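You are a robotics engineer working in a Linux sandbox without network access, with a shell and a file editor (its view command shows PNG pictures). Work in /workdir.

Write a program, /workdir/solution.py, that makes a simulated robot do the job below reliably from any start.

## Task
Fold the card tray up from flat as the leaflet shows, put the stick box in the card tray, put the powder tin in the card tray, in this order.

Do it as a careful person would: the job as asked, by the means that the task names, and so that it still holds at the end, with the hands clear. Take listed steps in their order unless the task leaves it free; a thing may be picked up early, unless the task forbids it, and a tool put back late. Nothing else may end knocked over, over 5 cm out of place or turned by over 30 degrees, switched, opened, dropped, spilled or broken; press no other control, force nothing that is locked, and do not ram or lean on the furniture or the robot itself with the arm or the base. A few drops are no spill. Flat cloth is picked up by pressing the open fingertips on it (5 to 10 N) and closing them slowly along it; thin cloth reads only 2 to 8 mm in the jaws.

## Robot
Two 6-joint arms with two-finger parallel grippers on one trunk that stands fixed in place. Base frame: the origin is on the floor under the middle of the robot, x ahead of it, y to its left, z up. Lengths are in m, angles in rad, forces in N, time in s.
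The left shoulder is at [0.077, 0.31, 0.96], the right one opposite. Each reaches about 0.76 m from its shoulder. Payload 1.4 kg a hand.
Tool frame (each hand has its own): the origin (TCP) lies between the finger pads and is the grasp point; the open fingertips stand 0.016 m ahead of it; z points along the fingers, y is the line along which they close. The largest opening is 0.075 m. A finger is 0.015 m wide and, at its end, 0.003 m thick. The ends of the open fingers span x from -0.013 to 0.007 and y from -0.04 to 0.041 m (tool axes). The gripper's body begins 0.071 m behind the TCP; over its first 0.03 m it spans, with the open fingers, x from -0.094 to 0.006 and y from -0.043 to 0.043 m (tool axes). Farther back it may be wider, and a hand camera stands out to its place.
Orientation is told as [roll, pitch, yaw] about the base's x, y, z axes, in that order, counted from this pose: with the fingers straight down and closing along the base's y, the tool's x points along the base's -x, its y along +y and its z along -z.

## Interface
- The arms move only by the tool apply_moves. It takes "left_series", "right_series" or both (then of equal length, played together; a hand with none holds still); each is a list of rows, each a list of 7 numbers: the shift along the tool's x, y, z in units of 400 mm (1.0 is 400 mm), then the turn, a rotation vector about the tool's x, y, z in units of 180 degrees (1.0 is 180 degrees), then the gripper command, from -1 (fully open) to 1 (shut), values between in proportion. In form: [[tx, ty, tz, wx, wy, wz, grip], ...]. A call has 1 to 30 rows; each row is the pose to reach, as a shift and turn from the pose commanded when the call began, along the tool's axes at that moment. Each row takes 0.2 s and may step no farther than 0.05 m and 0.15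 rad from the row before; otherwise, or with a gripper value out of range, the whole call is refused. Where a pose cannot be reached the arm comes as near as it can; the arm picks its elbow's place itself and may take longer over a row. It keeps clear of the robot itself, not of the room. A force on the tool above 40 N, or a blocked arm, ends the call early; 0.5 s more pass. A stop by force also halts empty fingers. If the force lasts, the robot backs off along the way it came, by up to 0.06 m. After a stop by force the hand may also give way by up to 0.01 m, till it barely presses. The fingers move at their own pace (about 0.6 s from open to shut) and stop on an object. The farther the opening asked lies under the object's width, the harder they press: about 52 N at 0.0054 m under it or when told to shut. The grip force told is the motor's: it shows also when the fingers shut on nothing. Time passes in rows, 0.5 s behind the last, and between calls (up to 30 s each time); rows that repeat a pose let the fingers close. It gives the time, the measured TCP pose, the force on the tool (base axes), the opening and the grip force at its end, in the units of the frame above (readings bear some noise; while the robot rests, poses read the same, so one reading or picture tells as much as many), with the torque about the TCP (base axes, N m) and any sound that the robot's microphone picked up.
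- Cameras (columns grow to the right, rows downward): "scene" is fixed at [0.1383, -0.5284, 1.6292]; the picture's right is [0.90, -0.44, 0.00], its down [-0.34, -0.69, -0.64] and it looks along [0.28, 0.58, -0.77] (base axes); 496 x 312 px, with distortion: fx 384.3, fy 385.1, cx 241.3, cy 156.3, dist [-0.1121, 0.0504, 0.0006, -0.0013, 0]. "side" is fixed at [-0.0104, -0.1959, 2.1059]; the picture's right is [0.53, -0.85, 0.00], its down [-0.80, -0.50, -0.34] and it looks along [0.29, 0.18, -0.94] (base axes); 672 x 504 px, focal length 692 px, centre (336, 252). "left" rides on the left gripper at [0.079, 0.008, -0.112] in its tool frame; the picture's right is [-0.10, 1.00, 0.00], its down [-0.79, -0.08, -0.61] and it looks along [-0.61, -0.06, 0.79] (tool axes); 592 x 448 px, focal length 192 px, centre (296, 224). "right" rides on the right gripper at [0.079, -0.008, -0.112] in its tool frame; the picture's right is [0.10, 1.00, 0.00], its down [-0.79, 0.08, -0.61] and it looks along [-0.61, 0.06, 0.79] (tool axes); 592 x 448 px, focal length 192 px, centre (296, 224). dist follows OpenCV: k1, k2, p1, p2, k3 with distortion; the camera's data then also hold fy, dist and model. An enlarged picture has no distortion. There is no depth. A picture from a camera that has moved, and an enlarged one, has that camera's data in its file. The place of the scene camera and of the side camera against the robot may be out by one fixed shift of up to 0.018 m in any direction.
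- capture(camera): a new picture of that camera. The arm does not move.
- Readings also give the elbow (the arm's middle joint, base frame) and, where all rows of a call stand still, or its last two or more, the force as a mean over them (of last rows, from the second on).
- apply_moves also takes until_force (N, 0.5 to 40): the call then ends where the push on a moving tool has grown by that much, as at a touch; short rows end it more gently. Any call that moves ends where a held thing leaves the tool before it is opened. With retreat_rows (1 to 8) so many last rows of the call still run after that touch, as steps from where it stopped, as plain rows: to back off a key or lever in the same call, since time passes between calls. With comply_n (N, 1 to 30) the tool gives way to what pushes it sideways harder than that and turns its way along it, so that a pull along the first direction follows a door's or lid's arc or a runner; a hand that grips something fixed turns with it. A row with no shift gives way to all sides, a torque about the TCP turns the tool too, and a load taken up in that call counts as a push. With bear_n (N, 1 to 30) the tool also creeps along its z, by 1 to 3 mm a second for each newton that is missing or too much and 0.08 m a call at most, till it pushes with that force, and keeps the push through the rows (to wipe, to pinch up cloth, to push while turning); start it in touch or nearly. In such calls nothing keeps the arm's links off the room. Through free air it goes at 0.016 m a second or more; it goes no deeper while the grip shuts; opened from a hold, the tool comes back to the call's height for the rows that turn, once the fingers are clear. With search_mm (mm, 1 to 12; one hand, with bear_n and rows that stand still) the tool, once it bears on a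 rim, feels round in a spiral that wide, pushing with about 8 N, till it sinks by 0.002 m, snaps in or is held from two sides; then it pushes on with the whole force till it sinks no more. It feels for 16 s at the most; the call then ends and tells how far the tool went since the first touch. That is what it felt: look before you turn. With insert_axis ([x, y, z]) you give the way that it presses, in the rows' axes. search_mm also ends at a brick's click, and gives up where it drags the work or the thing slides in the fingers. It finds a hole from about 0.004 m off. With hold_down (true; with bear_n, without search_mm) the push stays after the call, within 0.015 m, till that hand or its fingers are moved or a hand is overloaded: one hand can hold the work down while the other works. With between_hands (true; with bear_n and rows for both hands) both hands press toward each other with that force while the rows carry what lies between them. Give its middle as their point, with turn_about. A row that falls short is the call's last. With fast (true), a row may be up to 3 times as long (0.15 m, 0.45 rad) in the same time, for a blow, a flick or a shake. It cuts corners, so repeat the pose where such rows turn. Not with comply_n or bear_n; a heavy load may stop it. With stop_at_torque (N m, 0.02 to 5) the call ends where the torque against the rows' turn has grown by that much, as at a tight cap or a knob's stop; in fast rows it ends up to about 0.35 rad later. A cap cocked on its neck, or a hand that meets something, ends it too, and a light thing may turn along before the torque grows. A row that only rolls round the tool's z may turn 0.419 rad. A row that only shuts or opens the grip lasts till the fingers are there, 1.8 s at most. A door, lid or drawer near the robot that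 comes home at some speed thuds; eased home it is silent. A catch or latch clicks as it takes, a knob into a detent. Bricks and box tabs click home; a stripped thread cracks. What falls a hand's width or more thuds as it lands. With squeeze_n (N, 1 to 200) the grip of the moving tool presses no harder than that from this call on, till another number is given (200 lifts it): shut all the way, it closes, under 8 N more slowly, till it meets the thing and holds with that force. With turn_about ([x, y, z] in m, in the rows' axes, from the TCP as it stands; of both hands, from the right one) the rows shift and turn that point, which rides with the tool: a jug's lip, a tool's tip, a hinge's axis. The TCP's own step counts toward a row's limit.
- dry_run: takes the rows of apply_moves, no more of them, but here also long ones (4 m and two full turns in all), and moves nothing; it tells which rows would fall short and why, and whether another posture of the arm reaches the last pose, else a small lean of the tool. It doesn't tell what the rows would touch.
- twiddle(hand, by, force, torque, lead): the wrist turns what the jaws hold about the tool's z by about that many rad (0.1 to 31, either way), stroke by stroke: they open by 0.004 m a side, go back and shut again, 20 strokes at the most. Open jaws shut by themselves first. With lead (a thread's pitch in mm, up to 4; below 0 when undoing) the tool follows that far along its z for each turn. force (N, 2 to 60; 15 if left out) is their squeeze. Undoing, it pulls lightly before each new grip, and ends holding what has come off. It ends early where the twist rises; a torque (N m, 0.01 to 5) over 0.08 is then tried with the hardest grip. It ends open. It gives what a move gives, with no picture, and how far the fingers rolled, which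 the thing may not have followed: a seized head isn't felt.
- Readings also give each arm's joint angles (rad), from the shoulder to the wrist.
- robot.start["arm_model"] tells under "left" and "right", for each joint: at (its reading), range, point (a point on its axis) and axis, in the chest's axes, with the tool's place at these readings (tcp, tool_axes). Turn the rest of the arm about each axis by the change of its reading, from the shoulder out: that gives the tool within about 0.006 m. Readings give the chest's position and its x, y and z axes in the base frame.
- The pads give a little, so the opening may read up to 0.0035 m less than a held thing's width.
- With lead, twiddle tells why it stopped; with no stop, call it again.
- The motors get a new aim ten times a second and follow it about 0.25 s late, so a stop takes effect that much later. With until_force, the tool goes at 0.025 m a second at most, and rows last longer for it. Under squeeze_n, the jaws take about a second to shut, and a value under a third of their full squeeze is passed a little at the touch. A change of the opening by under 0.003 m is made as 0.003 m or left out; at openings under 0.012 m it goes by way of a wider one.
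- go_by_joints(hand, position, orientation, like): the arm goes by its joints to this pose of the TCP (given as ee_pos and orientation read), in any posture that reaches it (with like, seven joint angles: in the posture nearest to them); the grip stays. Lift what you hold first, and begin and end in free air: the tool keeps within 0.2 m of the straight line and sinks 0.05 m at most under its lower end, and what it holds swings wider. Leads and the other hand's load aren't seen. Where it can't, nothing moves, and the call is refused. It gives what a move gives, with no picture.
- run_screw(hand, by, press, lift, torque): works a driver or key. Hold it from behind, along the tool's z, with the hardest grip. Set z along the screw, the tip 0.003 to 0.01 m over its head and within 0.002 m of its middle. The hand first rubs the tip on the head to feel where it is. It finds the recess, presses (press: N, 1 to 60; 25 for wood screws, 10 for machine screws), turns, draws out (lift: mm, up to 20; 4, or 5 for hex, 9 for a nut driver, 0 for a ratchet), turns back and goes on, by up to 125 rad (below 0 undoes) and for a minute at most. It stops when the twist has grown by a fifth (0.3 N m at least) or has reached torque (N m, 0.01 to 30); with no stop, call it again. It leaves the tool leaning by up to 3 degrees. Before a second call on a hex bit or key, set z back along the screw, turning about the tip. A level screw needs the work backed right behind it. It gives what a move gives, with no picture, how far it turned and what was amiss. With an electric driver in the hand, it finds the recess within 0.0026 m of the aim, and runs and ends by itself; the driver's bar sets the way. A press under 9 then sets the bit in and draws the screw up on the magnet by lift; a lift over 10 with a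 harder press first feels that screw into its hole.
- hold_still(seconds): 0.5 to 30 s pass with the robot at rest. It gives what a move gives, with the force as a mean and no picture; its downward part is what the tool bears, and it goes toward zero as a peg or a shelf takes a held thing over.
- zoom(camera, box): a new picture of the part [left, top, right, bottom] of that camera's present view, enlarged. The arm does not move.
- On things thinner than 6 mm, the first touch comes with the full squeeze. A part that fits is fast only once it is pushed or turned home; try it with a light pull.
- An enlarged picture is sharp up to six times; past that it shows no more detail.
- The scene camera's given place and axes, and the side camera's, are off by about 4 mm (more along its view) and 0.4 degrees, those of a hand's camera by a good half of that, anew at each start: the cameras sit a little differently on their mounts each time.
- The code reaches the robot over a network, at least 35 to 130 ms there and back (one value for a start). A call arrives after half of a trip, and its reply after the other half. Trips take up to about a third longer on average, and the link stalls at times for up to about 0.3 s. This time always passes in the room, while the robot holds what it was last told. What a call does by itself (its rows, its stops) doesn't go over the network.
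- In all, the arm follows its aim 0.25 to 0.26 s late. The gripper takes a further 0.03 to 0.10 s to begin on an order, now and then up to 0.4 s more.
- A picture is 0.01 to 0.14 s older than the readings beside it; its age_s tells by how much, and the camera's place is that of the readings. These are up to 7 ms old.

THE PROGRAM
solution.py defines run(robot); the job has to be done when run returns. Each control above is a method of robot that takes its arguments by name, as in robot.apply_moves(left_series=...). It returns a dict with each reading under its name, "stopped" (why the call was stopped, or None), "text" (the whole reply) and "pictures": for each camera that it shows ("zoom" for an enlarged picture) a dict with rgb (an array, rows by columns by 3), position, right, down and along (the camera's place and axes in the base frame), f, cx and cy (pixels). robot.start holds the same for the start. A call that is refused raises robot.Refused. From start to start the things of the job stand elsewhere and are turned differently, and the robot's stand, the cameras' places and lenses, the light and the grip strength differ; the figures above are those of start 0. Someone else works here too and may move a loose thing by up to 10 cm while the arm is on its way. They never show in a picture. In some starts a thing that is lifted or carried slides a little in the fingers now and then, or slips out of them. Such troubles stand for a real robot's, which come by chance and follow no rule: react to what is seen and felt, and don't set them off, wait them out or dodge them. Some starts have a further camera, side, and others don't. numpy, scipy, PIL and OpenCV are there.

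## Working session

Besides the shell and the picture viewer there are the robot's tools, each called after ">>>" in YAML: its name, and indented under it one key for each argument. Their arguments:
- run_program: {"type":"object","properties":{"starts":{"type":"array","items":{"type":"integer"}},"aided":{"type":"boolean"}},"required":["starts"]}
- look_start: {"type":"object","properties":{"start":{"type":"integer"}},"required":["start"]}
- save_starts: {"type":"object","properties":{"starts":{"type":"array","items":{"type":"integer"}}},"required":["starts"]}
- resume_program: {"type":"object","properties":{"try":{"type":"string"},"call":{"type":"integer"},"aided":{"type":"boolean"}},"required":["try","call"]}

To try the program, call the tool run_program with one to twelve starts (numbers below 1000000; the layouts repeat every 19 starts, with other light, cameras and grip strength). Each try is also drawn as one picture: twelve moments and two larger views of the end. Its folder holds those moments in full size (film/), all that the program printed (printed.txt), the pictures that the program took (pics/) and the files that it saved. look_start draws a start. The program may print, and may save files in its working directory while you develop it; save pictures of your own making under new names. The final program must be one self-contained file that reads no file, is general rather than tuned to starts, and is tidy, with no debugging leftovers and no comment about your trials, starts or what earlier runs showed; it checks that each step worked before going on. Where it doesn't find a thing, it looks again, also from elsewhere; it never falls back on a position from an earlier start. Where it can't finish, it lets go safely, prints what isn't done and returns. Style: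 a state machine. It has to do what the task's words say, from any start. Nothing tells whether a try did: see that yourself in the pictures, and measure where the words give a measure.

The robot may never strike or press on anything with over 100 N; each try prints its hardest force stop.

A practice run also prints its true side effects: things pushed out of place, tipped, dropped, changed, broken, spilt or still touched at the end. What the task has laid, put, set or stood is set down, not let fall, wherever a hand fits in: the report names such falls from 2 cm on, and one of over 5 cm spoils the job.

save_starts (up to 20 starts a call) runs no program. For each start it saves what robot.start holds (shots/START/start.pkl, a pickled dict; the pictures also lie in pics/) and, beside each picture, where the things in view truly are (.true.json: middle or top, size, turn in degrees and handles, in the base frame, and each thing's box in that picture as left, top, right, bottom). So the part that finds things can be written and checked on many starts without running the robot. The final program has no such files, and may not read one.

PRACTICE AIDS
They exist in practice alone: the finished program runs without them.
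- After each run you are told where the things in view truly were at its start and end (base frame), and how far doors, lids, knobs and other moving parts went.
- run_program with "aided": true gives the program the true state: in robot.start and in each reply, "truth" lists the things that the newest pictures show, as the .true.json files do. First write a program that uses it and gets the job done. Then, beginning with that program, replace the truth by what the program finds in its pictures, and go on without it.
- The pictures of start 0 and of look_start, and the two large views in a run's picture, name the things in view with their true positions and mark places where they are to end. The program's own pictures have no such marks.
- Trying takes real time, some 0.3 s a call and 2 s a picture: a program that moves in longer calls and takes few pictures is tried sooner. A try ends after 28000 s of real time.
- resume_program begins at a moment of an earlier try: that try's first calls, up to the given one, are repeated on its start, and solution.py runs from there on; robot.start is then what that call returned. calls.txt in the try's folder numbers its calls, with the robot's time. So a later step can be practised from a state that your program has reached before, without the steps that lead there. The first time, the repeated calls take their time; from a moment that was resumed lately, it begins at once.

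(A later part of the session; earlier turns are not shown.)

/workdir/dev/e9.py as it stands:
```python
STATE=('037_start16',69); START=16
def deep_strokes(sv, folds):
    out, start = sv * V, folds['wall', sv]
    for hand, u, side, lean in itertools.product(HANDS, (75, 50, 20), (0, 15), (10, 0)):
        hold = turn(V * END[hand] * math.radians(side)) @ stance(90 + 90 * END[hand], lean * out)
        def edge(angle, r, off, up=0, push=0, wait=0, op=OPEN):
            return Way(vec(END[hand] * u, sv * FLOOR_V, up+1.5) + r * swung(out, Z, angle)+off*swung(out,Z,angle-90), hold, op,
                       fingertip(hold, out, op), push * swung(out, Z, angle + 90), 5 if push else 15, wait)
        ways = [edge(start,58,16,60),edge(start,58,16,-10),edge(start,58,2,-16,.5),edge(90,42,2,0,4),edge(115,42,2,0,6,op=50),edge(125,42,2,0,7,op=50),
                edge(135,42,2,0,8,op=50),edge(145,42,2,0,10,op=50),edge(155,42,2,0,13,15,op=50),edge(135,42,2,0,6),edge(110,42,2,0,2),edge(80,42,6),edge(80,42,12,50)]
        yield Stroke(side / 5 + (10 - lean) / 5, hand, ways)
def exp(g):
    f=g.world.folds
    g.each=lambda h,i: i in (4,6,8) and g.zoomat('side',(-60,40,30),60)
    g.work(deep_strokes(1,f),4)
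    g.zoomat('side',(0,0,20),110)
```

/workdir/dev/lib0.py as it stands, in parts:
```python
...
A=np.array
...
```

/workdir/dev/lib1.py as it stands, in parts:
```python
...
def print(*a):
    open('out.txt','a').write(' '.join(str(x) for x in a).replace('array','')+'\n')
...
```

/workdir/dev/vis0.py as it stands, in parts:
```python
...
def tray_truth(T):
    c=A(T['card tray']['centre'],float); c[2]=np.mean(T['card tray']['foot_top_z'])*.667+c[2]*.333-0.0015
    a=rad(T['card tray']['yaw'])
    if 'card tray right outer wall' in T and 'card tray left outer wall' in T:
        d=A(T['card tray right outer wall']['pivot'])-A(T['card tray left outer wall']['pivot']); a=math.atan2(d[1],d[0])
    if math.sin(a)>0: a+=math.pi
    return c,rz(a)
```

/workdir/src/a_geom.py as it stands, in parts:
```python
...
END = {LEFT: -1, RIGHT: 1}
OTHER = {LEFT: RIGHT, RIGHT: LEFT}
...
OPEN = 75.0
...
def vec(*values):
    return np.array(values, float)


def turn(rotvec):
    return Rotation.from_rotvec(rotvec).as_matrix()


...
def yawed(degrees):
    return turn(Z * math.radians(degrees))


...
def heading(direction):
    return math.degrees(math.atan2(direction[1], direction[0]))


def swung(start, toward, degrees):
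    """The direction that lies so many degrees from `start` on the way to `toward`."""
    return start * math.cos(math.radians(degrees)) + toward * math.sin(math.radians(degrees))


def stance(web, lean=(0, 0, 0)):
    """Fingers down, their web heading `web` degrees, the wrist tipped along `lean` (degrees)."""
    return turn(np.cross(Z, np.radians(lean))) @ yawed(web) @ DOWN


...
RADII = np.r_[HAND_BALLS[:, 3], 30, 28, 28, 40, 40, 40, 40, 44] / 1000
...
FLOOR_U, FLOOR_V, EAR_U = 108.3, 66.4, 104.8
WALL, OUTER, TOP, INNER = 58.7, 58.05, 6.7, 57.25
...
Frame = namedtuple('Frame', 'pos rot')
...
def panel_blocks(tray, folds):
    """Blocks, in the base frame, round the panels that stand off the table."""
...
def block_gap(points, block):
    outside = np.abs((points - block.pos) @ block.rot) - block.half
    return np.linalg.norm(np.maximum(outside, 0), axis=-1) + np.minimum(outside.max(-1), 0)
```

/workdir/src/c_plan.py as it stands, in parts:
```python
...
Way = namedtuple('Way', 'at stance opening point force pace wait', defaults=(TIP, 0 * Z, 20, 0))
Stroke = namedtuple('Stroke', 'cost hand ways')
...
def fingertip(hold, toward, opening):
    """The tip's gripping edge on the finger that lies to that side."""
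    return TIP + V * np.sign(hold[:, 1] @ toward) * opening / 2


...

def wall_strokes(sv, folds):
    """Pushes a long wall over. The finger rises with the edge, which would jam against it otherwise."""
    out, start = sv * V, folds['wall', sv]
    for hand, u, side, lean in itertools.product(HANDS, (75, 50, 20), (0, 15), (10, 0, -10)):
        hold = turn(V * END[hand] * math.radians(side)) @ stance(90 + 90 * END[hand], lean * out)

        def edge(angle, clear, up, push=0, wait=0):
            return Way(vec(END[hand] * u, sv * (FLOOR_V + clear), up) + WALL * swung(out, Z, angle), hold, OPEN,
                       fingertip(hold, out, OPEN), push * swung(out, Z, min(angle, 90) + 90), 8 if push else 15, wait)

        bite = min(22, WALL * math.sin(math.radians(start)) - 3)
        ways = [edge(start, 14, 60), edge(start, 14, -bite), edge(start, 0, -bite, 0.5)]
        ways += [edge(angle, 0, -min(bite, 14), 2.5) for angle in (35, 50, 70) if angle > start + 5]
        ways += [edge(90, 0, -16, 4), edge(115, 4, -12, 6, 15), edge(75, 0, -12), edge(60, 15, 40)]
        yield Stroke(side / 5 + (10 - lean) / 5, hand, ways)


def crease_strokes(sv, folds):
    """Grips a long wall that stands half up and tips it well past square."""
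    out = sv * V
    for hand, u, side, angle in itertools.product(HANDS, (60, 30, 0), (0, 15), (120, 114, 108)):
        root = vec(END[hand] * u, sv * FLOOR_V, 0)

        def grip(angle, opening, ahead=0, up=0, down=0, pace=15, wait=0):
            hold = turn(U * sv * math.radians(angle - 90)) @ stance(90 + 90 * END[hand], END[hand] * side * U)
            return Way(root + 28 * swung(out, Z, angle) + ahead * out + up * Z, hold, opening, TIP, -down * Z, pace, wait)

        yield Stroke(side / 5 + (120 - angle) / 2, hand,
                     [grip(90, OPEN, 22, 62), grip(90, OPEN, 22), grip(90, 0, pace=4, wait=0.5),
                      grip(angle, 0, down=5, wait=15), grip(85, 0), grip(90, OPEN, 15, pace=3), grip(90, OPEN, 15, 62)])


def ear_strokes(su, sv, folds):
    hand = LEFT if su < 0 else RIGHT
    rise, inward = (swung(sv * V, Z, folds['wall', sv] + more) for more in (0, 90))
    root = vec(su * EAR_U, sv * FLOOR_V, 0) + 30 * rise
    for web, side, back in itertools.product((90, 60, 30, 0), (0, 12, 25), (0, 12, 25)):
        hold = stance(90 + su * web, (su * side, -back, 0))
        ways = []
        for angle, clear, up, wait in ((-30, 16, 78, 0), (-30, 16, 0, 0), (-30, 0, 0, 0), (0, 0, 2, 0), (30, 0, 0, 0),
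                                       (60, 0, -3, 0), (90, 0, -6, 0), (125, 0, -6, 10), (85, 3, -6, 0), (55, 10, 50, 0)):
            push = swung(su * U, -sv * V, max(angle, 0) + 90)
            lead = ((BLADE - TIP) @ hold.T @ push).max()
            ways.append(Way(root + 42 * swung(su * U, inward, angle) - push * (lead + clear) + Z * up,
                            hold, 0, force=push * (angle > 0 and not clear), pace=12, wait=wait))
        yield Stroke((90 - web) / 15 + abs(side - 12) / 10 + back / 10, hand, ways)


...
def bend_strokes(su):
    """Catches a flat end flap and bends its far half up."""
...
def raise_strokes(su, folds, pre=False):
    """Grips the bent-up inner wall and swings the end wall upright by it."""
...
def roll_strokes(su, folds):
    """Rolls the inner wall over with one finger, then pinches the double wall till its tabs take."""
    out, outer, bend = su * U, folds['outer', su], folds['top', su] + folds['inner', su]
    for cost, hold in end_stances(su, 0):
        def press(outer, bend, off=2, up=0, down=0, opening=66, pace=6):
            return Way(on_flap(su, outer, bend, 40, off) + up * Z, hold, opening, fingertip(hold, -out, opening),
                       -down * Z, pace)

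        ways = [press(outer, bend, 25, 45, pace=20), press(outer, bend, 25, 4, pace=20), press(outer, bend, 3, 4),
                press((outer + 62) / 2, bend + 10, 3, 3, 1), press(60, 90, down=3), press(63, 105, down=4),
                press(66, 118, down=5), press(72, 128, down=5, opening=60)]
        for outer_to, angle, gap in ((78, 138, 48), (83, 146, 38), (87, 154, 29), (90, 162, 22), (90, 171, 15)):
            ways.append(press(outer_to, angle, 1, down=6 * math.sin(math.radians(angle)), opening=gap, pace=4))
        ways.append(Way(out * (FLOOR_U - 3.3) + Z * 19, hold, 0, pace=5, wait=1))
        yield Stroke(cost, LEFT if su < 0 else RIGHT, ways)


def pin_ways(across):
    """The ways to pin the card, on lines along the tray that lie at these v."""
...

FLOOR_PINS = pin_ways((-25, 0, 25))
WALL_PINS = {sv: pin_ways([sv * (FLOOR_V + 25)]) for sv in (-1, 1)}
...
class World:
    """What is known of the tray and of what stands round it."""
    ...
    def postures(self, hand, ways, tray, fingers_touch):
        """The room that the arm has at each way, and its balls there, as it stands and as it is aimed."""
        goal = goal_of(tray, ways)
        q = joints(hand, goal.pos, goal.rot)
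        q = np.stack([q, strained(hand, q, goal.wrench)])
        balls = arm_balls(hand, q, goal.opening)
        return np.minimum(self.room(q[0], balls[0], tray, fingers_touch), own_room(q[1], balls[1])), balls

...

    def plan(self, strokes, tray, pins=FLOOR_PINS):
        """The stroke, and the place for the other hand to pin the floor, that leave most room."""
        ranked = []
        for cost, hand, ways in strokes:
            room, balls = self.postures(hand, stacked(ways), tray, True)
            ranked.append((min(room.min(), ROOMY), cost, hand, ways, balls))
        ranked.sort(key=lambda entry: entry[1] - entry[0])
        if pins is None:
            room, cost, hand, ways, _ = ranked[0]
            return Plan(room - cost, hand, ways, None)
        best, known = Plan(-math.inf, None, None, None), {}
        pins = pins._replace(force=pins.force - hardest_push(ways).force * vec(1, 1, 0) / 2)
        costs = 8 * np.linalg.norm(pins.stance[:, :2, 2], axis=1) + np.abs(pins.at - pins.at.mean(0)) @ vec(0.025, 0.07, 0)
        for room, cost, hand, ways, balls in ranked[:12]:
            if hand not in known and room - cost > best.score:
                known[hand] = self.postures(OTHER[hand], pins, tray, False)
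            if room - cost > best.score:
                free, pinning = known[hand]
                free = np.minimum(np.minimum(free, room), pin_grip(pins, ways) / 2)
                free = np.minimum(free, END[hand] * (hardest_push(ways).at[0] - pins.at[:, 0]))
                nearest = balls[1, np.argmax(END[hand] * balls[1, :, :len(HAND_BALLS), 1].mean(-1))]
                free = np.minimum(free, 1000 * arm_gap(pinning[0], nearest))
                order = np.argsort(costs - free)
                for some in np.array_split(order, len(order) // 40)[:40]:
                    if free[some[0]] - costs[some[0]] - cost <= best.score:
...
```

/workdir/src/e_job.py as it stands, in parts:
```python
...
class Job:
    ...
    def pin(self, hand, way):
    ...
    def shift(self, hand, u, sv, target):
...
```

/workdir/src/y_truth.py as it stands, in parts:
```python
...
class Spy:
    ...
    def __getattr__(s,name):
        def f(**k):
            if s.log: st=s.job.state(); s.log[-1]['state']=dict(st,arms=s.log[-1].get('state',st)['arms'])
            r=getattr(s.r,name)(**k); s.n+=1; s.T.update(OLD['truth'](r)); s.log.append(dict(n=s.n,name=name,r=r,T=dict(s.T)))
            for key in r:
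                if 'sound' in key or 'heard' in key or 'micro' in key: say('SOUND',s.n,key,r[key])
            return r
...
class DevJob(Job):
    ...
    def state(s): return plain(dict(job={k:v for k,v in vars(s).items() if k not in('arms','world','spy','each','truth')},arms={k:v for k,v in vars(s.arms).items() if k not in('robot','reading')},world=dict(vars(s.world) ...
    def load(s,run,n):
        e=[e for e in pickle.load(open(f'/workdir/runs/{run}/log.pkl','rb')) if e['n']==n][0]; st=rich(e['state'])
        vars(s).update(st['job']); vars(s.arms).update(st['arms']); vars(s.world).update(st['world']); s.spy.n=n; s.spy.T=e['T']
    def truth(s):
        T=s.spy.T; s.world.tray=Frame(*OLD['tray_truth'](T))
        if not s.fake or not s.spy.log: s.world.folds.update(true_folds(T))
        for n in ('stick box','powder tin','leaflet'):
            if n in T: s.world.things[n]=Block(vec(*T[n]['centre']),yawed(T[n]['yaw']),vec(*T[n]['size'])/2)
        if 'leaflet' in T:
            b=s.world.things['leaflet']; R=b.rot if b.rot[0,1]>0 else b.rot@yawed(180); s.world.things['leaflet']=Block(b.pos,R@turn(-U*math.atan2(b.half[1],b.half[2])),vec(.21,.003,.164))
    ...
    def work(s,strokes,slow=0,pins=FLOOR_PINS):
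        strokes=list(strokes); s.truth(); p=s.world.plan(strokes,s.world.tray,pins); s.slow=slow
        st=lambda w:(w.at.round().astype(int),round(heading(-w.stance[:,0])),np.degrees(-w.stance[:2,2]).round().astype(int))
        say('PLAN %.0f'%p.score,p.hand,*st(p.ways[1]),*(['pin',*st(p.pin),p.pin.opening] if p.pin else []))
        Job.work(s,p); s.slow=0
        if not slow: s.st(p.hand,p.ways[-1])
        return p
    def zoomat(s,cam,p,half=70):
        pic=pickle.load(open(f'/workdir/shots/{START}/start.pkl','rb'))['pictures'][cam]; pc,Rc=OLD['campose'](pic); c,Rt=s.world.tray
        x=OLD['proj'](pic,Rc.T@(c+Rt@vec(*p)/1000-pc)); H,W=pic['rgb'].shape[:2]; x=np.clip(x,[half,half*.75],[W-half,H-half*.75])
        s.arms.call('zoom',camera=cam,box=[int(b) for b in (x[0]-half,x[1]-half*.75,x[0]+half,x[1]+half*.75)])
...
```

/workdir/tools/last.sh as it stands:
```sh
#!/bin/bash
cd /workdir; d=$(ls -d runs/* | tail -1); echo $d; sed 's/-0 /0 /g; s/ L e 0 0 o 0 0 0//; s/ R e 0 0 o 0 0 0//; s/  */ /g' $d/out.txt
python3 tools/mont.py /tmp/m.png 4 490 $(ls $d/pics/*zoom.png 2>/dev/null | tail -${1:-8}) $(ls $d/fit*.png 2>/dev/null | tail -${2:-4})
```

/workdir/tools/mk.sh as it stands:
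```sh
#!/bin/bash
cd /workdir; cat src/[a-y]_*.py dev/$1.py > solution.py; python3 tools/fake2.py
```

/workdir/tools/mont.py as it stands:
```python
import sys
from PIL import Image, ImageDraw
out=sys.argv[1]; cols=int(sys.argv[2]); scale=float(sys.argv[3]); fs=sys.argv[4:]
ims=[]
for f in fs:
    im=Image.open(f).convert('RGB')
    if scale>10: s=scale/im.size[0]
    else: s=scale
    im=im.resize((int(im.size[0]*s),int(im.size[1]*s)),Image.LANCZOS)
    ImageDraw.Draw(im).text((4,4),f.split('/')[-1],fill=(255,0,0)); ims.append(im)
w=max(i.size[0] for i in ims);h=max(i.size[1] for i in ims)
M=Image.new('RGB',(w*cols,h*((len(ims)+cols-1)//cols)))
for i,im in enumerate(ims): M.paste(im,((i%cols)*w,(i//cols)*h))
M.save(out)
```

View /tmp/m.png

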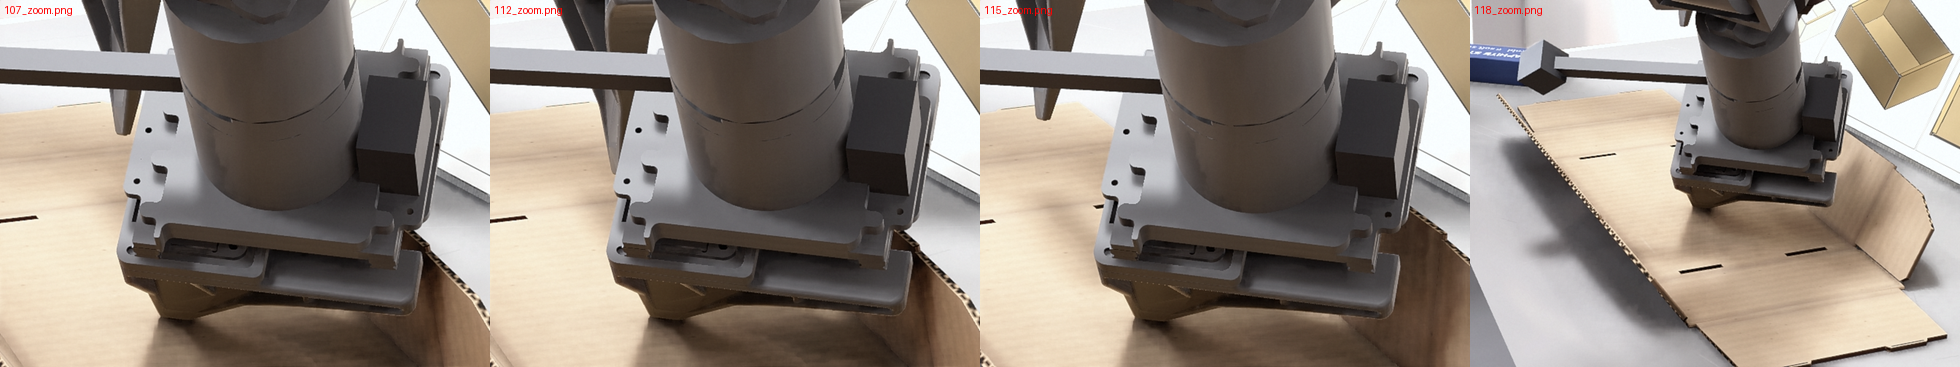

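```bash
cd /workdir && python3 - <<'E'
p='src/c_plan.py'; s=open(p).read()
s=s.replace("def plan(self, strokes, tray, pins=FLOOR_PINS):","def plan(self, strokes, tray, pins=FLOOR_PINS, passing=()):")
s=s.replace("""                known[hand] = self.postures(OTHER[hand], pins, tray, False)
""","""                free, pinning = self.postures(OTHER[hand], pins, tray, False)
                for block in (block for folds in passing for block in panel_blocks(tray, self.folds | folds)):
                    free = np.minimum(free, 1000 * (block_gap(pinning[0], block) - RADII).min(-1) + 10)
                known[hand] = free, pinning
""")
s=s.replace("pin_ways((-25, 0, 25))","pin_ways((-40, -20, 0, 20))")
open(p,'w').write(s)
p='src/y_truth.py'; s=open(p).read()
s=s.replace("pins=FLOOR_PINS):","pins=FLOOR_PINS,passing=()):").replace("s.world.tray,pins)","s.world.tray,pins,passing)")
open(p,'w').write(s)
E
sed -i "s/g.work(deep_strokes(1,f),4)/g.work(deep_strokes(1,f),3,FLOOR_PINS,[{('wall',1):a} for a in (90,110,130,150)])/; s/'side',(-60,40,30),60/'scene',(-60,40,30),60/" dev/e9.py; tools/mk.sh e9
```

```text
PLAN 11 right [ 75 108  35] 180 [15 10] pin [-20 -40   2] 147 [-23 -13] 40
calls 94 rows 154 4.6 s
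```

```bash
cd /workdir && sed -i "s/'scene',(-60,40,30),60/'side',(60,40,30),70/" dev/e9.py; tools/mk.sh e9 >/dev/null
```

```text
(no output)
```

>>> resume_program:
  try: "037_start16"
  call: 69
  aided: true

```text
start 16: the program ran to its end; ended at 242 s after 24 calls; force stops 0; side effects: card tray is still touched; picture: runs/044_start16/film.png
truly, at the start (base frame, m): card tray middle [0.376, 0.059, 0.743], turned -70.0 degrees; stick box middle [0.294, 0.352, 0.753], turned 146.0 degrees; card tray inside top [0.379, 0.06, 0.745], turned -70.0 degrees; powder tin middle [0.504, -0.207, 0.764], turned -92.0 degrees; card tray left outer wall middle [0.329, 0.189, 0.743], turned to 0.0 degrees (shut 90.0, open 0.0); card tray left wall top middle [0.319, 0.219, 0.743], turned to 0.0 degrees (shut 90.0, open 0.0); card tray left inner wall middle [0.308, 0.249, 0.743], turned to 0.0 degrees (shut 90.0, open 0.0); card tray left back ear middle [0.419, 0.217, 0.743], turned to 0.0 degrees (shut 90.0, open 0.0); card tray left front ear middle [0.242, 0.154, 0.743], turned to 0.0 degrees (shut 90.0, open 0.0); card tray back wall middle [0.466, 0.091, 0.743], turned to 0.0 degrees (shut 90.0, open 0.0); card tray front wall middle [0.285, 0.027, 0.743], turned to 0.0 degrees (shut 90.0, open 0.0); leaflet middle [0.62, 0.127, 0.874], turned -80.0 degrees; card tray right outer wall middle [0.422, -0.071, 0.743], turned to 0.0 degrees (shut 90.0, open 0.0); card tray right back ear middle [0.51, -0.036, 0.743], turned to 0.0 degrees (shut 90.0, open 0.0); card tray right front ear middle [0.332, -0.1, 0.743], turned to 0.0 degrees (shut 90.0, open 0.0); card tray right wall top middle [0.433, -0.101, 0.743], turned to 0.0 degrees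 (shut 90.0, open 0.0)
truly, at the end (base frame, m): card tray middle [0.371, 0.002, 0.743], turned -91.0 degrees; stick box middle [0.294, 0.352, 0.753], turned 146.0 degrees; card tray inside top [0.375, 0.002, 0.745], turned -91.0 degrees; powder tin middle [0.504, -0.207, 0.764], turned -92.0 degrees; card tray front wall middle [0.287, 0.004, 0.767], turned to 54.1 degrees (shut 90.0, open 0.0); card tray right back ear middle [0.442, -0.133, 0.771], turned to -13.0 degrees (shut 90.0, open 0.0); card tray back wall middle [0.439, 0.001, 0.772], turned to 87.3 degrees (shut 90.0, open 0.0); card tray left front ear middle [0.292, 0.139, 0.766], turned to 0.0 degrees (shut 90.0, open 0.0); card tray left outer wall middle [0.375, 0.14, 0.743], turned to 0.0 degrees (shut 90.0, open 0.0); card tray right outer wall middle [0.368, -0.135, 0.743], turned to 0.0 degrees (shut 90.0, open 0.0); card tray right wall top middle [0.367, -0.168, 0.743], turned to -0.0 degrees (shut 90.0, open 0.0); card tray left wall top middle [0.375, 0.172, 0.743], turned to 0.0 degrees (shut 90.0, open 0.0); card tray left back ear middle [0.449, 0.134, 0.771], turned to -13.0 degrees (shut 90.0, open 0.0); card tray right front ear middle [0.285, -0.13, 0.766], turned to 0.2 degrees (shut 90.0, open 0.0); card tray right inner wall middle [0.366, -0.199, 0.743], turned to -0.0 degrees (shut 90.0, open 0.0); card tray left inner wall middle [0.376, 0.204, 0.743], turned to -0.0 degrees (shut 90.0, open 0.0)
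truly, parts that move: card tray left outer wall turns from 90 (shut) to 0 (open) degrees: 0 at the start, 0 to 0 on the way, 0 at the end; card tray left wall top turns from 90 (shut) to 0 (open) degrees: 0 at the start, 0 to 0 on the way, 0 at the end; card tray left inner wall turns from 90 (shut) to 0 (open) degrees: 0 at the start, 0 to 0 on the way, -0 at the end; card tray left back ear turns from 90 (shut) to 0 (open) degrees: 0 at the start, -27.9 to 0 on the way, -13 at the end; card tray left front ear turns from 90 (shut) to 0 (open) degrees: 0 at the start, 0 to 0 on the way, 0 at the end; card tray back wall turns from 90 (shut) to 0 (open) degrees: 0 at the start, 0 to 146.7 on the way, 87.3 at the end; card tray front wall turns from 90 (shut) to 0 (open) degrees: 0 at the start, 0 to 54.7 on the way, 54.1 at the end; card tray right outer wall turns from 90 (shut) to 0 (open) degrees: 0 at the start, 0 to 0.2 on the way, 0 at the end
```

```bash
cd /workdir && tools/last.sh 8 0
```

```text
runs/044_start16
PLAN 11 right [ 75 108 35] 180 [15 10] pin [-20 -40 2] 147 [-23 -13] 40
79 look r 65 0.22 [-1 -6 0] [ 2.4 1.1 -0.9] True
80 r [75 50 40] [ 0 -10 -5] F [-2 10 1] w50 W 54 123
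81 r [75 44 37] [ 0 -10 -5] F [1 7 2] w50 W 54 134 MOVED [ 1 -1 0] -1.1 0
82 r [75 38 33] [ 0 -5 -2] F [1 6 5] w50 W 54 136 L e 0 -2 R e 0 -2 MOVED [ 1 -1 0] -1.1 0
84 r [75 33 27] [ 0 -1 2] F [-1 11 7] w50 W 54 139 L e 0 -8 R e 0 -8 MOVED [ 1 -1 0] -1.1 0
86 r [75 29 21] [ 0 -2 2] F [ 0 8 12] w50 W 54 147 L e 0 -28 R e 0 -28 MOVED [ 1 -1 0] -1.1 0
88 r [75 38 33] [ 1 -5 -6] F [0 2 2] w75 W 54 142 L e 0 -21 R e 0 -21 MOVED [ 1 -1 0] -1.1 0
89 r [75 54 42] [ 2 -7 -3] F [ 3 -4 0] w75 W 54 117 L e 0 -13 R e 0 -13 MOVED [ 1 -1 0] -1.1 0
91 r [75 80 42] [ 2 -1 -2] F [ 3 -8 1] w75 W 54 88 L e 0 -13 R e 0 -13 MOVED [ 1 -1 0] -1.1 0
92 r [75 86 91] [ 1 -2 -3] F [-1 0 -3] w75 W 54 87 L e 0 -13 R e 0 -13 MOVED [ 1 -1 0] -1.1 0
```

View /tmp/m.png

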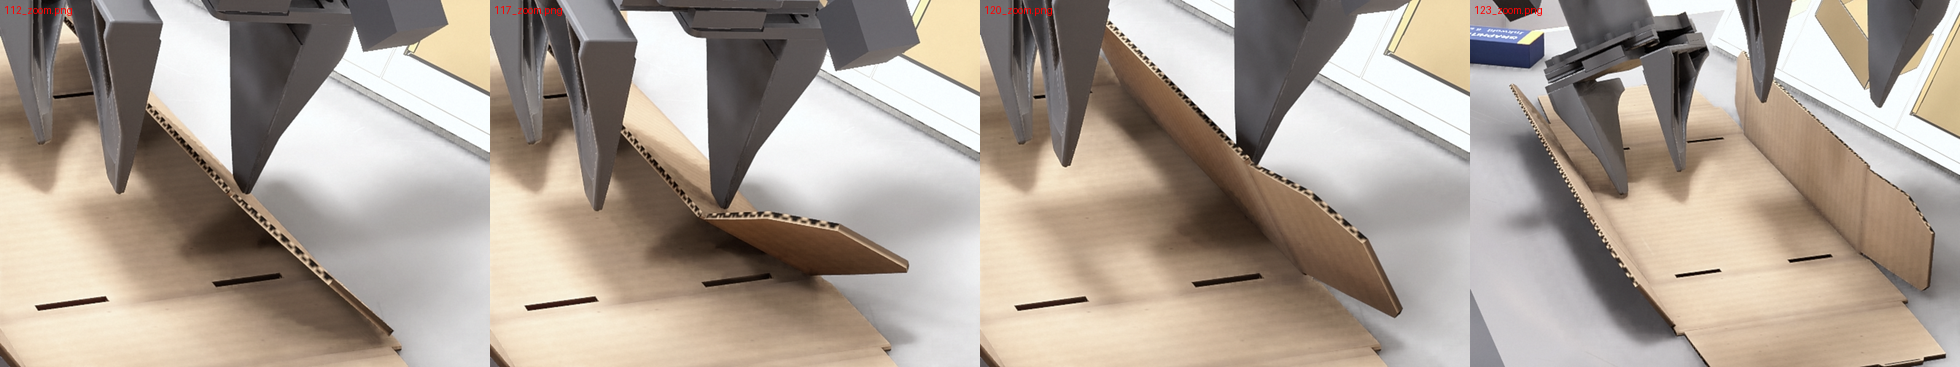

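```bash
cd /workdir
cat > tools/track.py <<'E'
import sys,pickle,numpy as np
exec(open('/workdir/dev/lib0.py').read()+open('/workdir/dev/vis0.py').read())
L=pickle.load(open(f'/workdir/runs/{sys.argv[1]}/log.pkl','rb')); last=None
for e in L:
    c,R=tray_truth(e['T']); x=np.r_[c[:2]*1000,np.degrees(np.arctan2(R[1,0],R[0,0]))]
    if last is None or abs(x-last).max()>1.5:
        r=e['r']; print(e['n'],e['name'],x.round(1),*[(R.T@(A(r[h+'_ee_pos'])-c)*1000).round() for h in ('left','right') if h+'_ee_pos' in r])
        last=x
E
python3 tools/track.py 044_start16; python3 tools/track.py 043_start16;python3 tools/track.py 037_start16
```

```text
70 apply_moves [371.    5.  -90.5] [-117.  -91.  113.] [343. -82. 177.]
75 apply_moves [372.    3.  -90.5] [-22. -33.  21.] [ 363. -112.  197.]
70 apply_moves [375.   45.  -91.1] [-313. -120.  199.] [ 53. -14.  10.]
71 apply_moves [370.   39.  -91.3] [-319. -117.  199.] [  1.   8. 103.]
78 apply_moves [368.   39.  -89.7] [-90.  34.  56.] [ 6.  1. 21.]
85 apply_moves [364.   39.  -86.8] [-91.  27.  40.] [ 7.  3. 22.]
44 apply_moves [346.   48.  -67.8] [-37.  83. 104.] [15. -9. 12.]
46 apply_moves [348.   49.  -68.1] [-34.  68.  59.] [16. -9. 12.]
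49 apply_moves [351.   48.  -69.5] [-35.  70.  59.] [ 15. -10.  12.]
50 apply_moves [353.   48.  -71.1] [-34.  72.  59.] [ 16. -10.  12.]
51 apply_moves [356.   48.  -73.7] [-35.  72.  58.] [ 16. -10.  12.]
52 apply_moves [359.   48.  -76.1] [-35.  74.  58.] [ 17. -10.  12.]
53 apply_moves [362.   48.  -78.8] [-35.  74.  58.] [ 18. -11.  12.]
54 apply_moves [365.   48.  -81.5] [-35.  74.  58.] [ 19. -11.  12.]
55 apply_moves [368.   48.  -84.4] [-36.  75.  58.] [ 19. -12.  12.]
58 apply_moves [364.   46.  -84.7] [-325.  -74.  199.] [47. -1. 92.]
65 apply_moves [375.   45.  -90.8] [-83. -46.  64.] [ 53. -14.  10.]
```

```bash
cd /workdir && python3 - <<'E'
p='src/y_truth.py'; s=open(p).read()
s=s.replace("if s.log: st=s.job.state(); s.log[-1]['state']=dict(st,arms=s.log[-1].get('state',st)['arms'])",
"if s.log: st=s.job.state(); old=s.log[-1].get('state',st); st['job']['pinning']=st['job']['pinning'] or old['job']['pinning']; s.log[-1]['state']=dict(st,arms=old['arms'])")
open(p,'w').write(s)
p='src/c_plan.py'; s=open(p).read()
a=s.index("def wall_strokes"); b=s.index("def crease_strokes")
s=s[:a]+'''def wall_strokes(sv, folds):
    """Pushes a long wall right over. The finger rises with the edge, which would jam on it otherwise."""
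    out, start = sv * V, folds['wall', sv]
    for hand, u, side, lean, gap in itertools.product(HANDS, (80, 55, 30), (0, 15), (10, 0, -10), (OPEN, 36)):
        hold = turn(V * END[hand] * math.radians(side)) @ stance(90 + 90 * END[hand], lean * out)

        def touch(angle, radius, shift, push=0, opening=OPEN, wait=0):
            at = vec(END[hand] * u, sv * FLOOR_V, 2) + radius * swung(out, Z, angle) + shift[0] * out + shift[1] * Z
            return Way(at, hold, opening, fingertip(hold, out, opening),
                       push * swung(out, Z, angle + 90 + max(angle - 120, 0) / 2), 7 if push else 15, wait)

        bite = min(22, WALL * math.sin(math.radians(start)) - 1)
        ways = [touch(start, WALL, (14, 65)), touch(start, WALL, (14, -bite)), touch(start, WALL, (1, -bite), 0.5)]
        ways += [touch(angle, WALL, (1, -min(bite, 16)), 2.5) for angle in (35, 50, 70) if angle > start + 5]
        ways += [touch(90, 42, (2, 0), 3.5, gap), touch(115, 42, (2, 0), 4.5, gap), touch(135, 42, (1, 1), 6, gap),
                 touch(149, 42, (1, 1), 15, gap, 15), touch(130, 42, (1, 1), 3, gap), touch(105, 42, (2, 2), 0, gap),
                 touch(90, 45, (18, 0), 0, gap), touch(90, 95, (18, 0), 0, gap)]
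        yield Stroke(side / 5 + (10 - lean) / 5, hand, ways)


'''+s[b:]
open(p,'w').write(s)
E
cat > /tmp/t.py <<'E'
exec(open('/workdir/src/a_geom.py').read()+open('/workdir/src/c_plan.py').read())
st=lambda w:(w.at.round().astype(int).tolist(),round(heading(-w.stance[:,0])),np.degrees(-w.stance[:2,2]).round().astype(int).tolist())
w=World()
for x in (.33,.39,.45):
  for sv,a,b in ((-1,23,40),(1,87,40),(1,23,40),(-1,23,87)):
    w.folds['wall',-1]=a; w.folds['wall',1]=b; t=Frame(vec(x,0,.742),yawed(-90))
    p=w.plan(list(wall_strokes(sv,w.folds)),t,FLOOR_PINS,[{('wall',sv):a} for a in (90,110,130,150)])
    print(x,sv,a,b,'%.0f'%p.score,p.hand,*st(p.ways[1]),p.ways[-1].opening,'pin',*st(p.pin),p.pin.opening)
E
python3 /tmp/t.py
```

```text
0.33 -1 23 40 5 left [-80, -134, 3] 0 [0, 10] 75.0 pin [50, 20, 2] 63 [27, 0] 0
0.33 1 87 40 5 right [80, 125, 18] 180 [0, 0] 75.0 pin [-50, -20, 2] 0 [-37, 0] 0
0.33 1 23 40 11 left [-80, 125, 18] 0 [0, 0] 36 pin [50, -40, 2] 31 [12, -7] 0
0.33 -1 23 87 2 left [-80, -134, 3] 0 [0, 10] 75.0 pin [50, 20, 2] 180 [37, 0] 0
0.39 -1 23 40 10 right [80, -134, 3] 180 [0, -10] 75.0 pin [-50, 20, 2] 117 [-27, 0] 40
0.39 1 87 40 9 left [-80, 125, 18] 0 [0, 0] 75.0 pin [50, -20, 2] 84 [32, -18] 40
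0.39 1 23 40 11 left [-80, 125, 18] 0 [0, 0] 36 pin [50, -40, 2] 31 [12, -7] 0
0.39 -1 23 87 6 right [80, -134, 3] 180 [0, -10] 75.0 pin [-50, 20, 2] 0 [-37, 0] 0
0.45 -1 23 40 11 left [-80, -134, 3] 0 [0, -10] 75.0 pin [50, 20, 2] 63 [27, 0] 40
0.45 1 87 40 7 left [-80, 125, 18] 0 [0, -10] 75.0 pin [50, -20, 2] 84 [32, -18] 40
0.45 1 23 40 9 left [-80, 125, 18] 0 [0, -10] 36 pin [50, -40, 2] 31 [12, -7] 0
0.45 -1 23 87 6 right [80, -134, 3] 180 [0, -10] 75.0 pin [-50, 20, 2] 0 [-37, 0] 0
```

```bash
cd /workdir && python3 - <<'E'
p='src/c_plan.py'; s=open(p).read()
a=s.index("        ways = [press(outer, bend, 25, 45"); b=s.index("        ways.append(Way(out * (FLOOR_U - 3.3)")
s=s[:a]+'''        ways = [press(outer, bend, 25, 45, pace=20), press(outer, bend, 25, 4, pace=20), press(outer, bend, 3, 4),
                press((outer + 72) / 2, bend + 10, 3, 3, 1), press(70, 85, down=2), press(74, 105, down=3),
                press(78, 118, down=4), press(82, 128, down=4, opening=56)]
        for outer_to, angle, gap in ((85, 138, 42), (88, 146, 34), (90, 154, 27), (90, 162, 21), (90, 171, 15)):
            ways.append(press(outer_to, angle, 1, down=5 * math.sin(math.radians(angle)), opening=gap, pace=4))
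'''+s[b:]
s=s.replace("((-30, 16, 78, 0), (-30, 16, 0, 0), (-30, 0, 0, 0), (0, 0, 2, 0)","((-30, 16, 70, 0), (-30, 16, 0, 0), (-30, 0, 0, 0), (0, 0, 2, 0)")
open(p,'w').write(s)
E
cat > dev/e9.py <<'E'
STATE=('044_start16',92); START=16
def exp(g):
    f=g.world.folds
    g.work(wall_strokes(-1,f),7,FLOOR_PINS,[{('wall',-1):a} for a in (90,110,130,150)])
    if g.fake: f['wall',-1]=87
    g.truth()
    for sv in (-1,1):
        g.work(ear_strokes(1,sv,f))
        if g.fake: f['ear',1,sv]=75
    g.work(bend_strokes(1),20); g.truth()
    if g.fake: f['outer',1]=6; f['top',1]=55
    g.work(raise_strokes(1,f),3)
    if g.fake: f['outer',1]=35; f['top',1]=55
    g.truth()
    g.each=lambda h,i: i in (3,4,5,7,9,10) and g.zoomat('side',(90,0,40),70)
    g.work(roll_strokes(1,f),2)
    g.zoomat('side',(0,0,20),110); g.zoomat('scene',(0,0,20),80)
E
tools/mk.sh e9
```

```text
PLAN 9 left [ -80 -115   28] 0 [  0 -10] pin [50 20  2] 60 [ 23 -13] 40
PLAN 15 right [ 141 -122   29] 149 [12  0] pin [-80 -20   2] 90 [0 0] 0
PLAN 17 right [141 114  29] 180 [12  0] pin [-80 -20   2] 120 [0 0] 0
PLAN 19 right [240   0  12] 90 [5 0] pin [-20 -20   2] 150 [0 0] 0
PLAN 5 right [189   0  40] 90 [  0 -10] pin [-80   0   2] 149 [-14   0] 0
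PLAN 7 right [183   0  85] 90 [0 0] pin [-20 -20   2] 150 [0 0] 0
calls 205 rows 962 9.8 s
```

>>> resume_program:
  try: "044_start16"
  call: 92
  aided: true

```text
start 16: the program ran to its end; ended at 547 s after 113 calls; force stops 0; side effects: card tray is still touched; picture: runs/045_start16/film.png
truly, at the start (base frame, m): card tray middle [0.376, 0.059, 0.743], turned -70.0 degrees; stick box middle [0.294, 0.352, 0.753], turned 146.0 degrees; card tray inside top [0.379, 0.06, 0.745], turned -70.0 degrees; powder tin middle [0.504, -0.207, 0.764], turned -92.0 degrees; card tray left outer wall middle [0.329, 0.189, 0.743], turned to 0.0 degrees (shut 90.0, open 0.0); card tray left wall top middle [0.319, 0.219, 0.743], turned to 0.0 degrees (shut 90.0, open 0.0); card tray left inner wall middle [0.308, 0.249, 0.743], turned to 0.0 degrees (shut 90.0, open 0.0); card tray left back ear middle [0.419, 0.217, 0.743], turned to 0.0 degrees (shut 90.0, open 0.0); card tray left front ear middle [0.242, 0.154, 0.743], turned to 0.0 degrees (shut 90.0, open 0.0); card tray back wall middle [0.466, 0.091, 0.743], turned to 0.0 degrees (shut 90.0, open 0.0); card tray front wall middle [0.285, 0.027, 0.743], turned to 0.0 degrees (shut 90.0, open 0.0); leaflet middle [0.62, 0.127, 0.874], turned -80.0 degrees; card tray right outer wall middle [0.422, -0.071, 0.743], turned to 0.0 degrees (shut 90.0, open 0.0); card tray right back ear middle [0.51, -0.036, 0.743], turned to 0.0 degrees (shut 90.0, open 0.0); card tray right front ear middle [0.332, -0.1, 0.743], turned to 0.0 degrees (shut 90.0, open 0.0); card tray right wall top middle [0.433, -0.101, 0.743], turned to 0.0 degrees (shut 90.0, open 0.0)
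truly, at the end (base frame, m): card tray middle [0.372, 0.0, 0.743], turned -93.0 degrees; stick box middle [0.294, 0.352, 0.753], turned 146.0 degrees; card tray inside top [0.376, 0.0, 0.745], turned -93.0 degrees; powder tin middle [0.504, -0.207, 0.764], turned -92.0 degrees; card tray right outer wall middle [0.365, -0.137, 0.743], turned to -0.0 degrees (shut 90.0, open 0.0); card tray right front ear middle [0.298, -0.131, 0.771], turned to 1.7 degrees (shut 90.0, open 0.0); card tray right wall top middle [0.363, -0.169, 0.744], turned to 17.6 degrees (shut 90.0, open 0.0); card tray front wall middle [0.304, 0.004, 0.772], turned to 87.2 degrees (shut 90.0, open 0.0); card tray right back ear middle [0.432, -0.138, 0.771], turned to 1.5 degrees (shut 90.0, open 0.0); card tray back wall middle [0.439, -0.003, 0.772], turned to 87.4 degrees (shut 90.0, open 0.0); card tray left outer wall middle [0.379, 0.138, 0.744], turned to 0.6 degrees (shut 90.0, open 0.0); card tray right inner wall middle [0.361, -0.199, 0.755], turned to 1.1 degrees (shut 90.0, open 0.0); card tray left front ear middle [0.304, 0.138, 0.771], turned to -13.3 degrees (shut 90.0, open 0.0); card tray left back ear middle [0.453, 0.13, 0.771], turned to -13.0 degrees (shut 90.0, open 0.0); card tray left wall top middle [0.381, 0.17, 0.744], turned to 0.0 degrees (shut 90.0, open 0.0); card tray left inner wall middle [0.382, 0.202, 0.744], turned to -0.0 degrees (shut 90.0, open 0.0)
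truly, parts that move: card tray left outer wall turns from 90 (shut) to 0 (open) degrees: 0 at the start, 0 to 0.9 on the way, 0.6 at the end; card tray left wall top turns from 90 (shut) to 0 (open) degrees: 0 at the start, 0 to 0 on the way, 0 at the end; card tray left inner wall turns from 90 (shut) to 0 (open) degrees: 0 at the start, 0 to 0 on the way, -0 at the end; card tray left back ear turns from 90 (shut) to 0 (open) degrees: 0 at the start, -27.9 to 0 on the way, -13 at the end; card tray left front ear turns from 90 (shut) to 0 (open) degrees: 0 at the start, -27.9 to 0 on the way, -13.3 at the end; card tray back wall turns from 90 (shut) to 0 (open) degrees: 0 at the start, 0 to 146.7 on the way, 87.4 at the end; card tray front wall turns from 90 (shut) to 0 (open) degrees: 0 at the start, 0 to 146.8 on the way, 87.2 at the end; card tray right outer wall turns from 90 (shut) to 0 (open) degrees: 0 at the start, -0.4 to 2.1 on the way, -0 at the end
```

```bash
cd /workdir && tools/last.sh 8 0 | sed 's/L e -*[0-9]* -*[0-9]*//'
```

```text
runs/045_start16
PLAN 9 left [ -80 -115 28] 0 [ 0 -10] pin [50 20 2] 60 [ 23 -13] 40
99 look r 128 0.30 [-8 -7 2] [ 1.7 -1.4 0.9] True
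107 l [-80 -40 35] [ 0 3 -3] F [ 2 3 -2] w75 W 131 81  R e -13 -13 MOVED [-1 2 0] -0.8 0
108 l [-80 -58 45] [-1 -4 -1] F [ 3 5 -2] w75 W 97 81  R e -13 -13 MOVED [-1 2 0] -0.8 0
109 l [-80 -84 47] [ 1 -1 0] F [ 4 3 -1] w75 W 88 81  R e -13 -13 MOVED [-1 2 0] -0.8 0
110 l [-80 -84 97] [ 0 -2 -1] F [-1 0 -2] w75 W 88 81  R e -13 -13 MOVED [-1 2 0] -0.8 0
PLAN 15 right [ 141 -122 29] 149 [12 0] pin [-80 0 2] 90 [0 0] 0
115 look l 225 0.51 [ 0 -5 -2] [-0.8 -2.4 -0.4] True
123 r [149 -48 81] [-4 -3 0] F [-2 3 -1] w0 W 88 81  o 1 0 0 R e 2 -13 o 0 1 0 MOVED [1 4 0] 2.1 0
PLAN 18 right [141 117 26] 180 [12 0] pin [-50 0 2] 120 [0 0] 0
128 look l 167 0.34 [ 4 -4 -3] [ 0.5 -1.8 0.8] True
136 r [150 52 85] [ 1 -1 -1] F [-1 -1 -3] w0 W 88 87  o 1 0 0 R e 2 2 o 0 1 0 MOVED [-2 -4 0] -2.4 0
PLAN 19 right [240 0 12] 90 [5 0] pin [-20 -20 2] 150 [0 0] 0
142 look l 133 0.34 [ 5 -2 -5] [ 0.5 -1.5 1. ] True
154 r [186 0 78] [-2 0 -1] F [-2 5 -1] w45 W 87 87  o 1 0 0 R e 2 2 o 0 28 1
155 r [205 0 115] [-1 -2 -1] F [-2 2 -2] w45 W 87 87  o 1 0 0 R e 2 2 o 0 28 1
PLAN 5 right [189 0 34] 90 [ 0 -10] pin [-80 0 2] 149 [-14 0] 0
161 look l 114 0.33 [ 6 1 -3] [-0.5 1. 0.2] True
166 look r 147 0.32 [-2 -4 2] [ 2.4 -0.6 0.1] True
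170 r [111 0 86] [-11 1 -3] F [ 5 -4 0] w0 W 87 87  o 1 0 0 R e 2 2 o 0 27 1
171 r [152 0 70] [-1 1 0] F [-6 7 -1] w0 W 87 87  o 1 0 0 R e 2 2 o 0 27 1
173 r [152 0 70] [0 0 0] F [-1 0 0] w30 W 87 87  o 1 0 0 R e 2 2 o 0 27 1
174 r [152 0 125] [ 1 -1 -1] F [ 0 -1 -3] w30 W 87 87  o 1 0 0 R e 2 2 o 0 27 1
PLAN 18 right [220 0 5] 90 [0 0] pin [-50 0 2] 150 [0 0] 0
185 look r 77 0.24 [-1 0 3] [ 2.6 -1.6 -0.4] True
186 r [172 0 82] [ 0 -2 -3] F [ 1 2 -3] w66 W 87 87  o 1 0 0 R e 2 2 o 0 18 1
187 r [88 0 80] [ 2 -3 -6] F [2 0 1] w66 W 87 87  o 1 0 0 R e 2 2 o 0 18 1
188 r [79 0 64] [ 1 -2 -7] F [ 3 -3 1] w66 W 87 87  o 1 0 0 R e 2 2 o 0 18 1
190 r [75 0 51] [ 1 -2 -8] F [ 3 -1 3] w66 W 87 87  o 1 0 0 R e 2 2 o 0 18 1
192 r [74 0 42] [ 3 -4 -10] F [ 3 -3 1] w56 W 87 87  o 1 0 0 R e 2 2 o 0 18 1
194 r [77 0 33] [ 1 -3 -8] F [ 2 -4 2] w42 W 87 87  o 1 0 0 R e 2 2 o 0 18 1
195 r [79 0 28] [ 0 -1 -6] F [ 2 -3 1] w34 W 87 87  o 1 0 0 R e 2 2 o 0 18 1
197 r [83 0 24] [-1 0 -5] F [0 0 2] w27 W 87 87  o 1 0 0 R e 2 2 o 0 18 1
198 r [88 0 22] [ 1 -2 -6] F [0 0 0] w21 W 87 87  o 1 0 0 R e 2 2 o 0 18 1
200 r [94 0 20] [ 1 -2 -6] F [-1 -1 1] w15 W 87 87  o 1 0 0 R e 2 2 o 0 18 1
203 r [105 0 19] [ 1 -1 -5] F [-2 3 -2] w0 W 87 87  o 1 0 0 R e 2 2 o 0 18 1
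```

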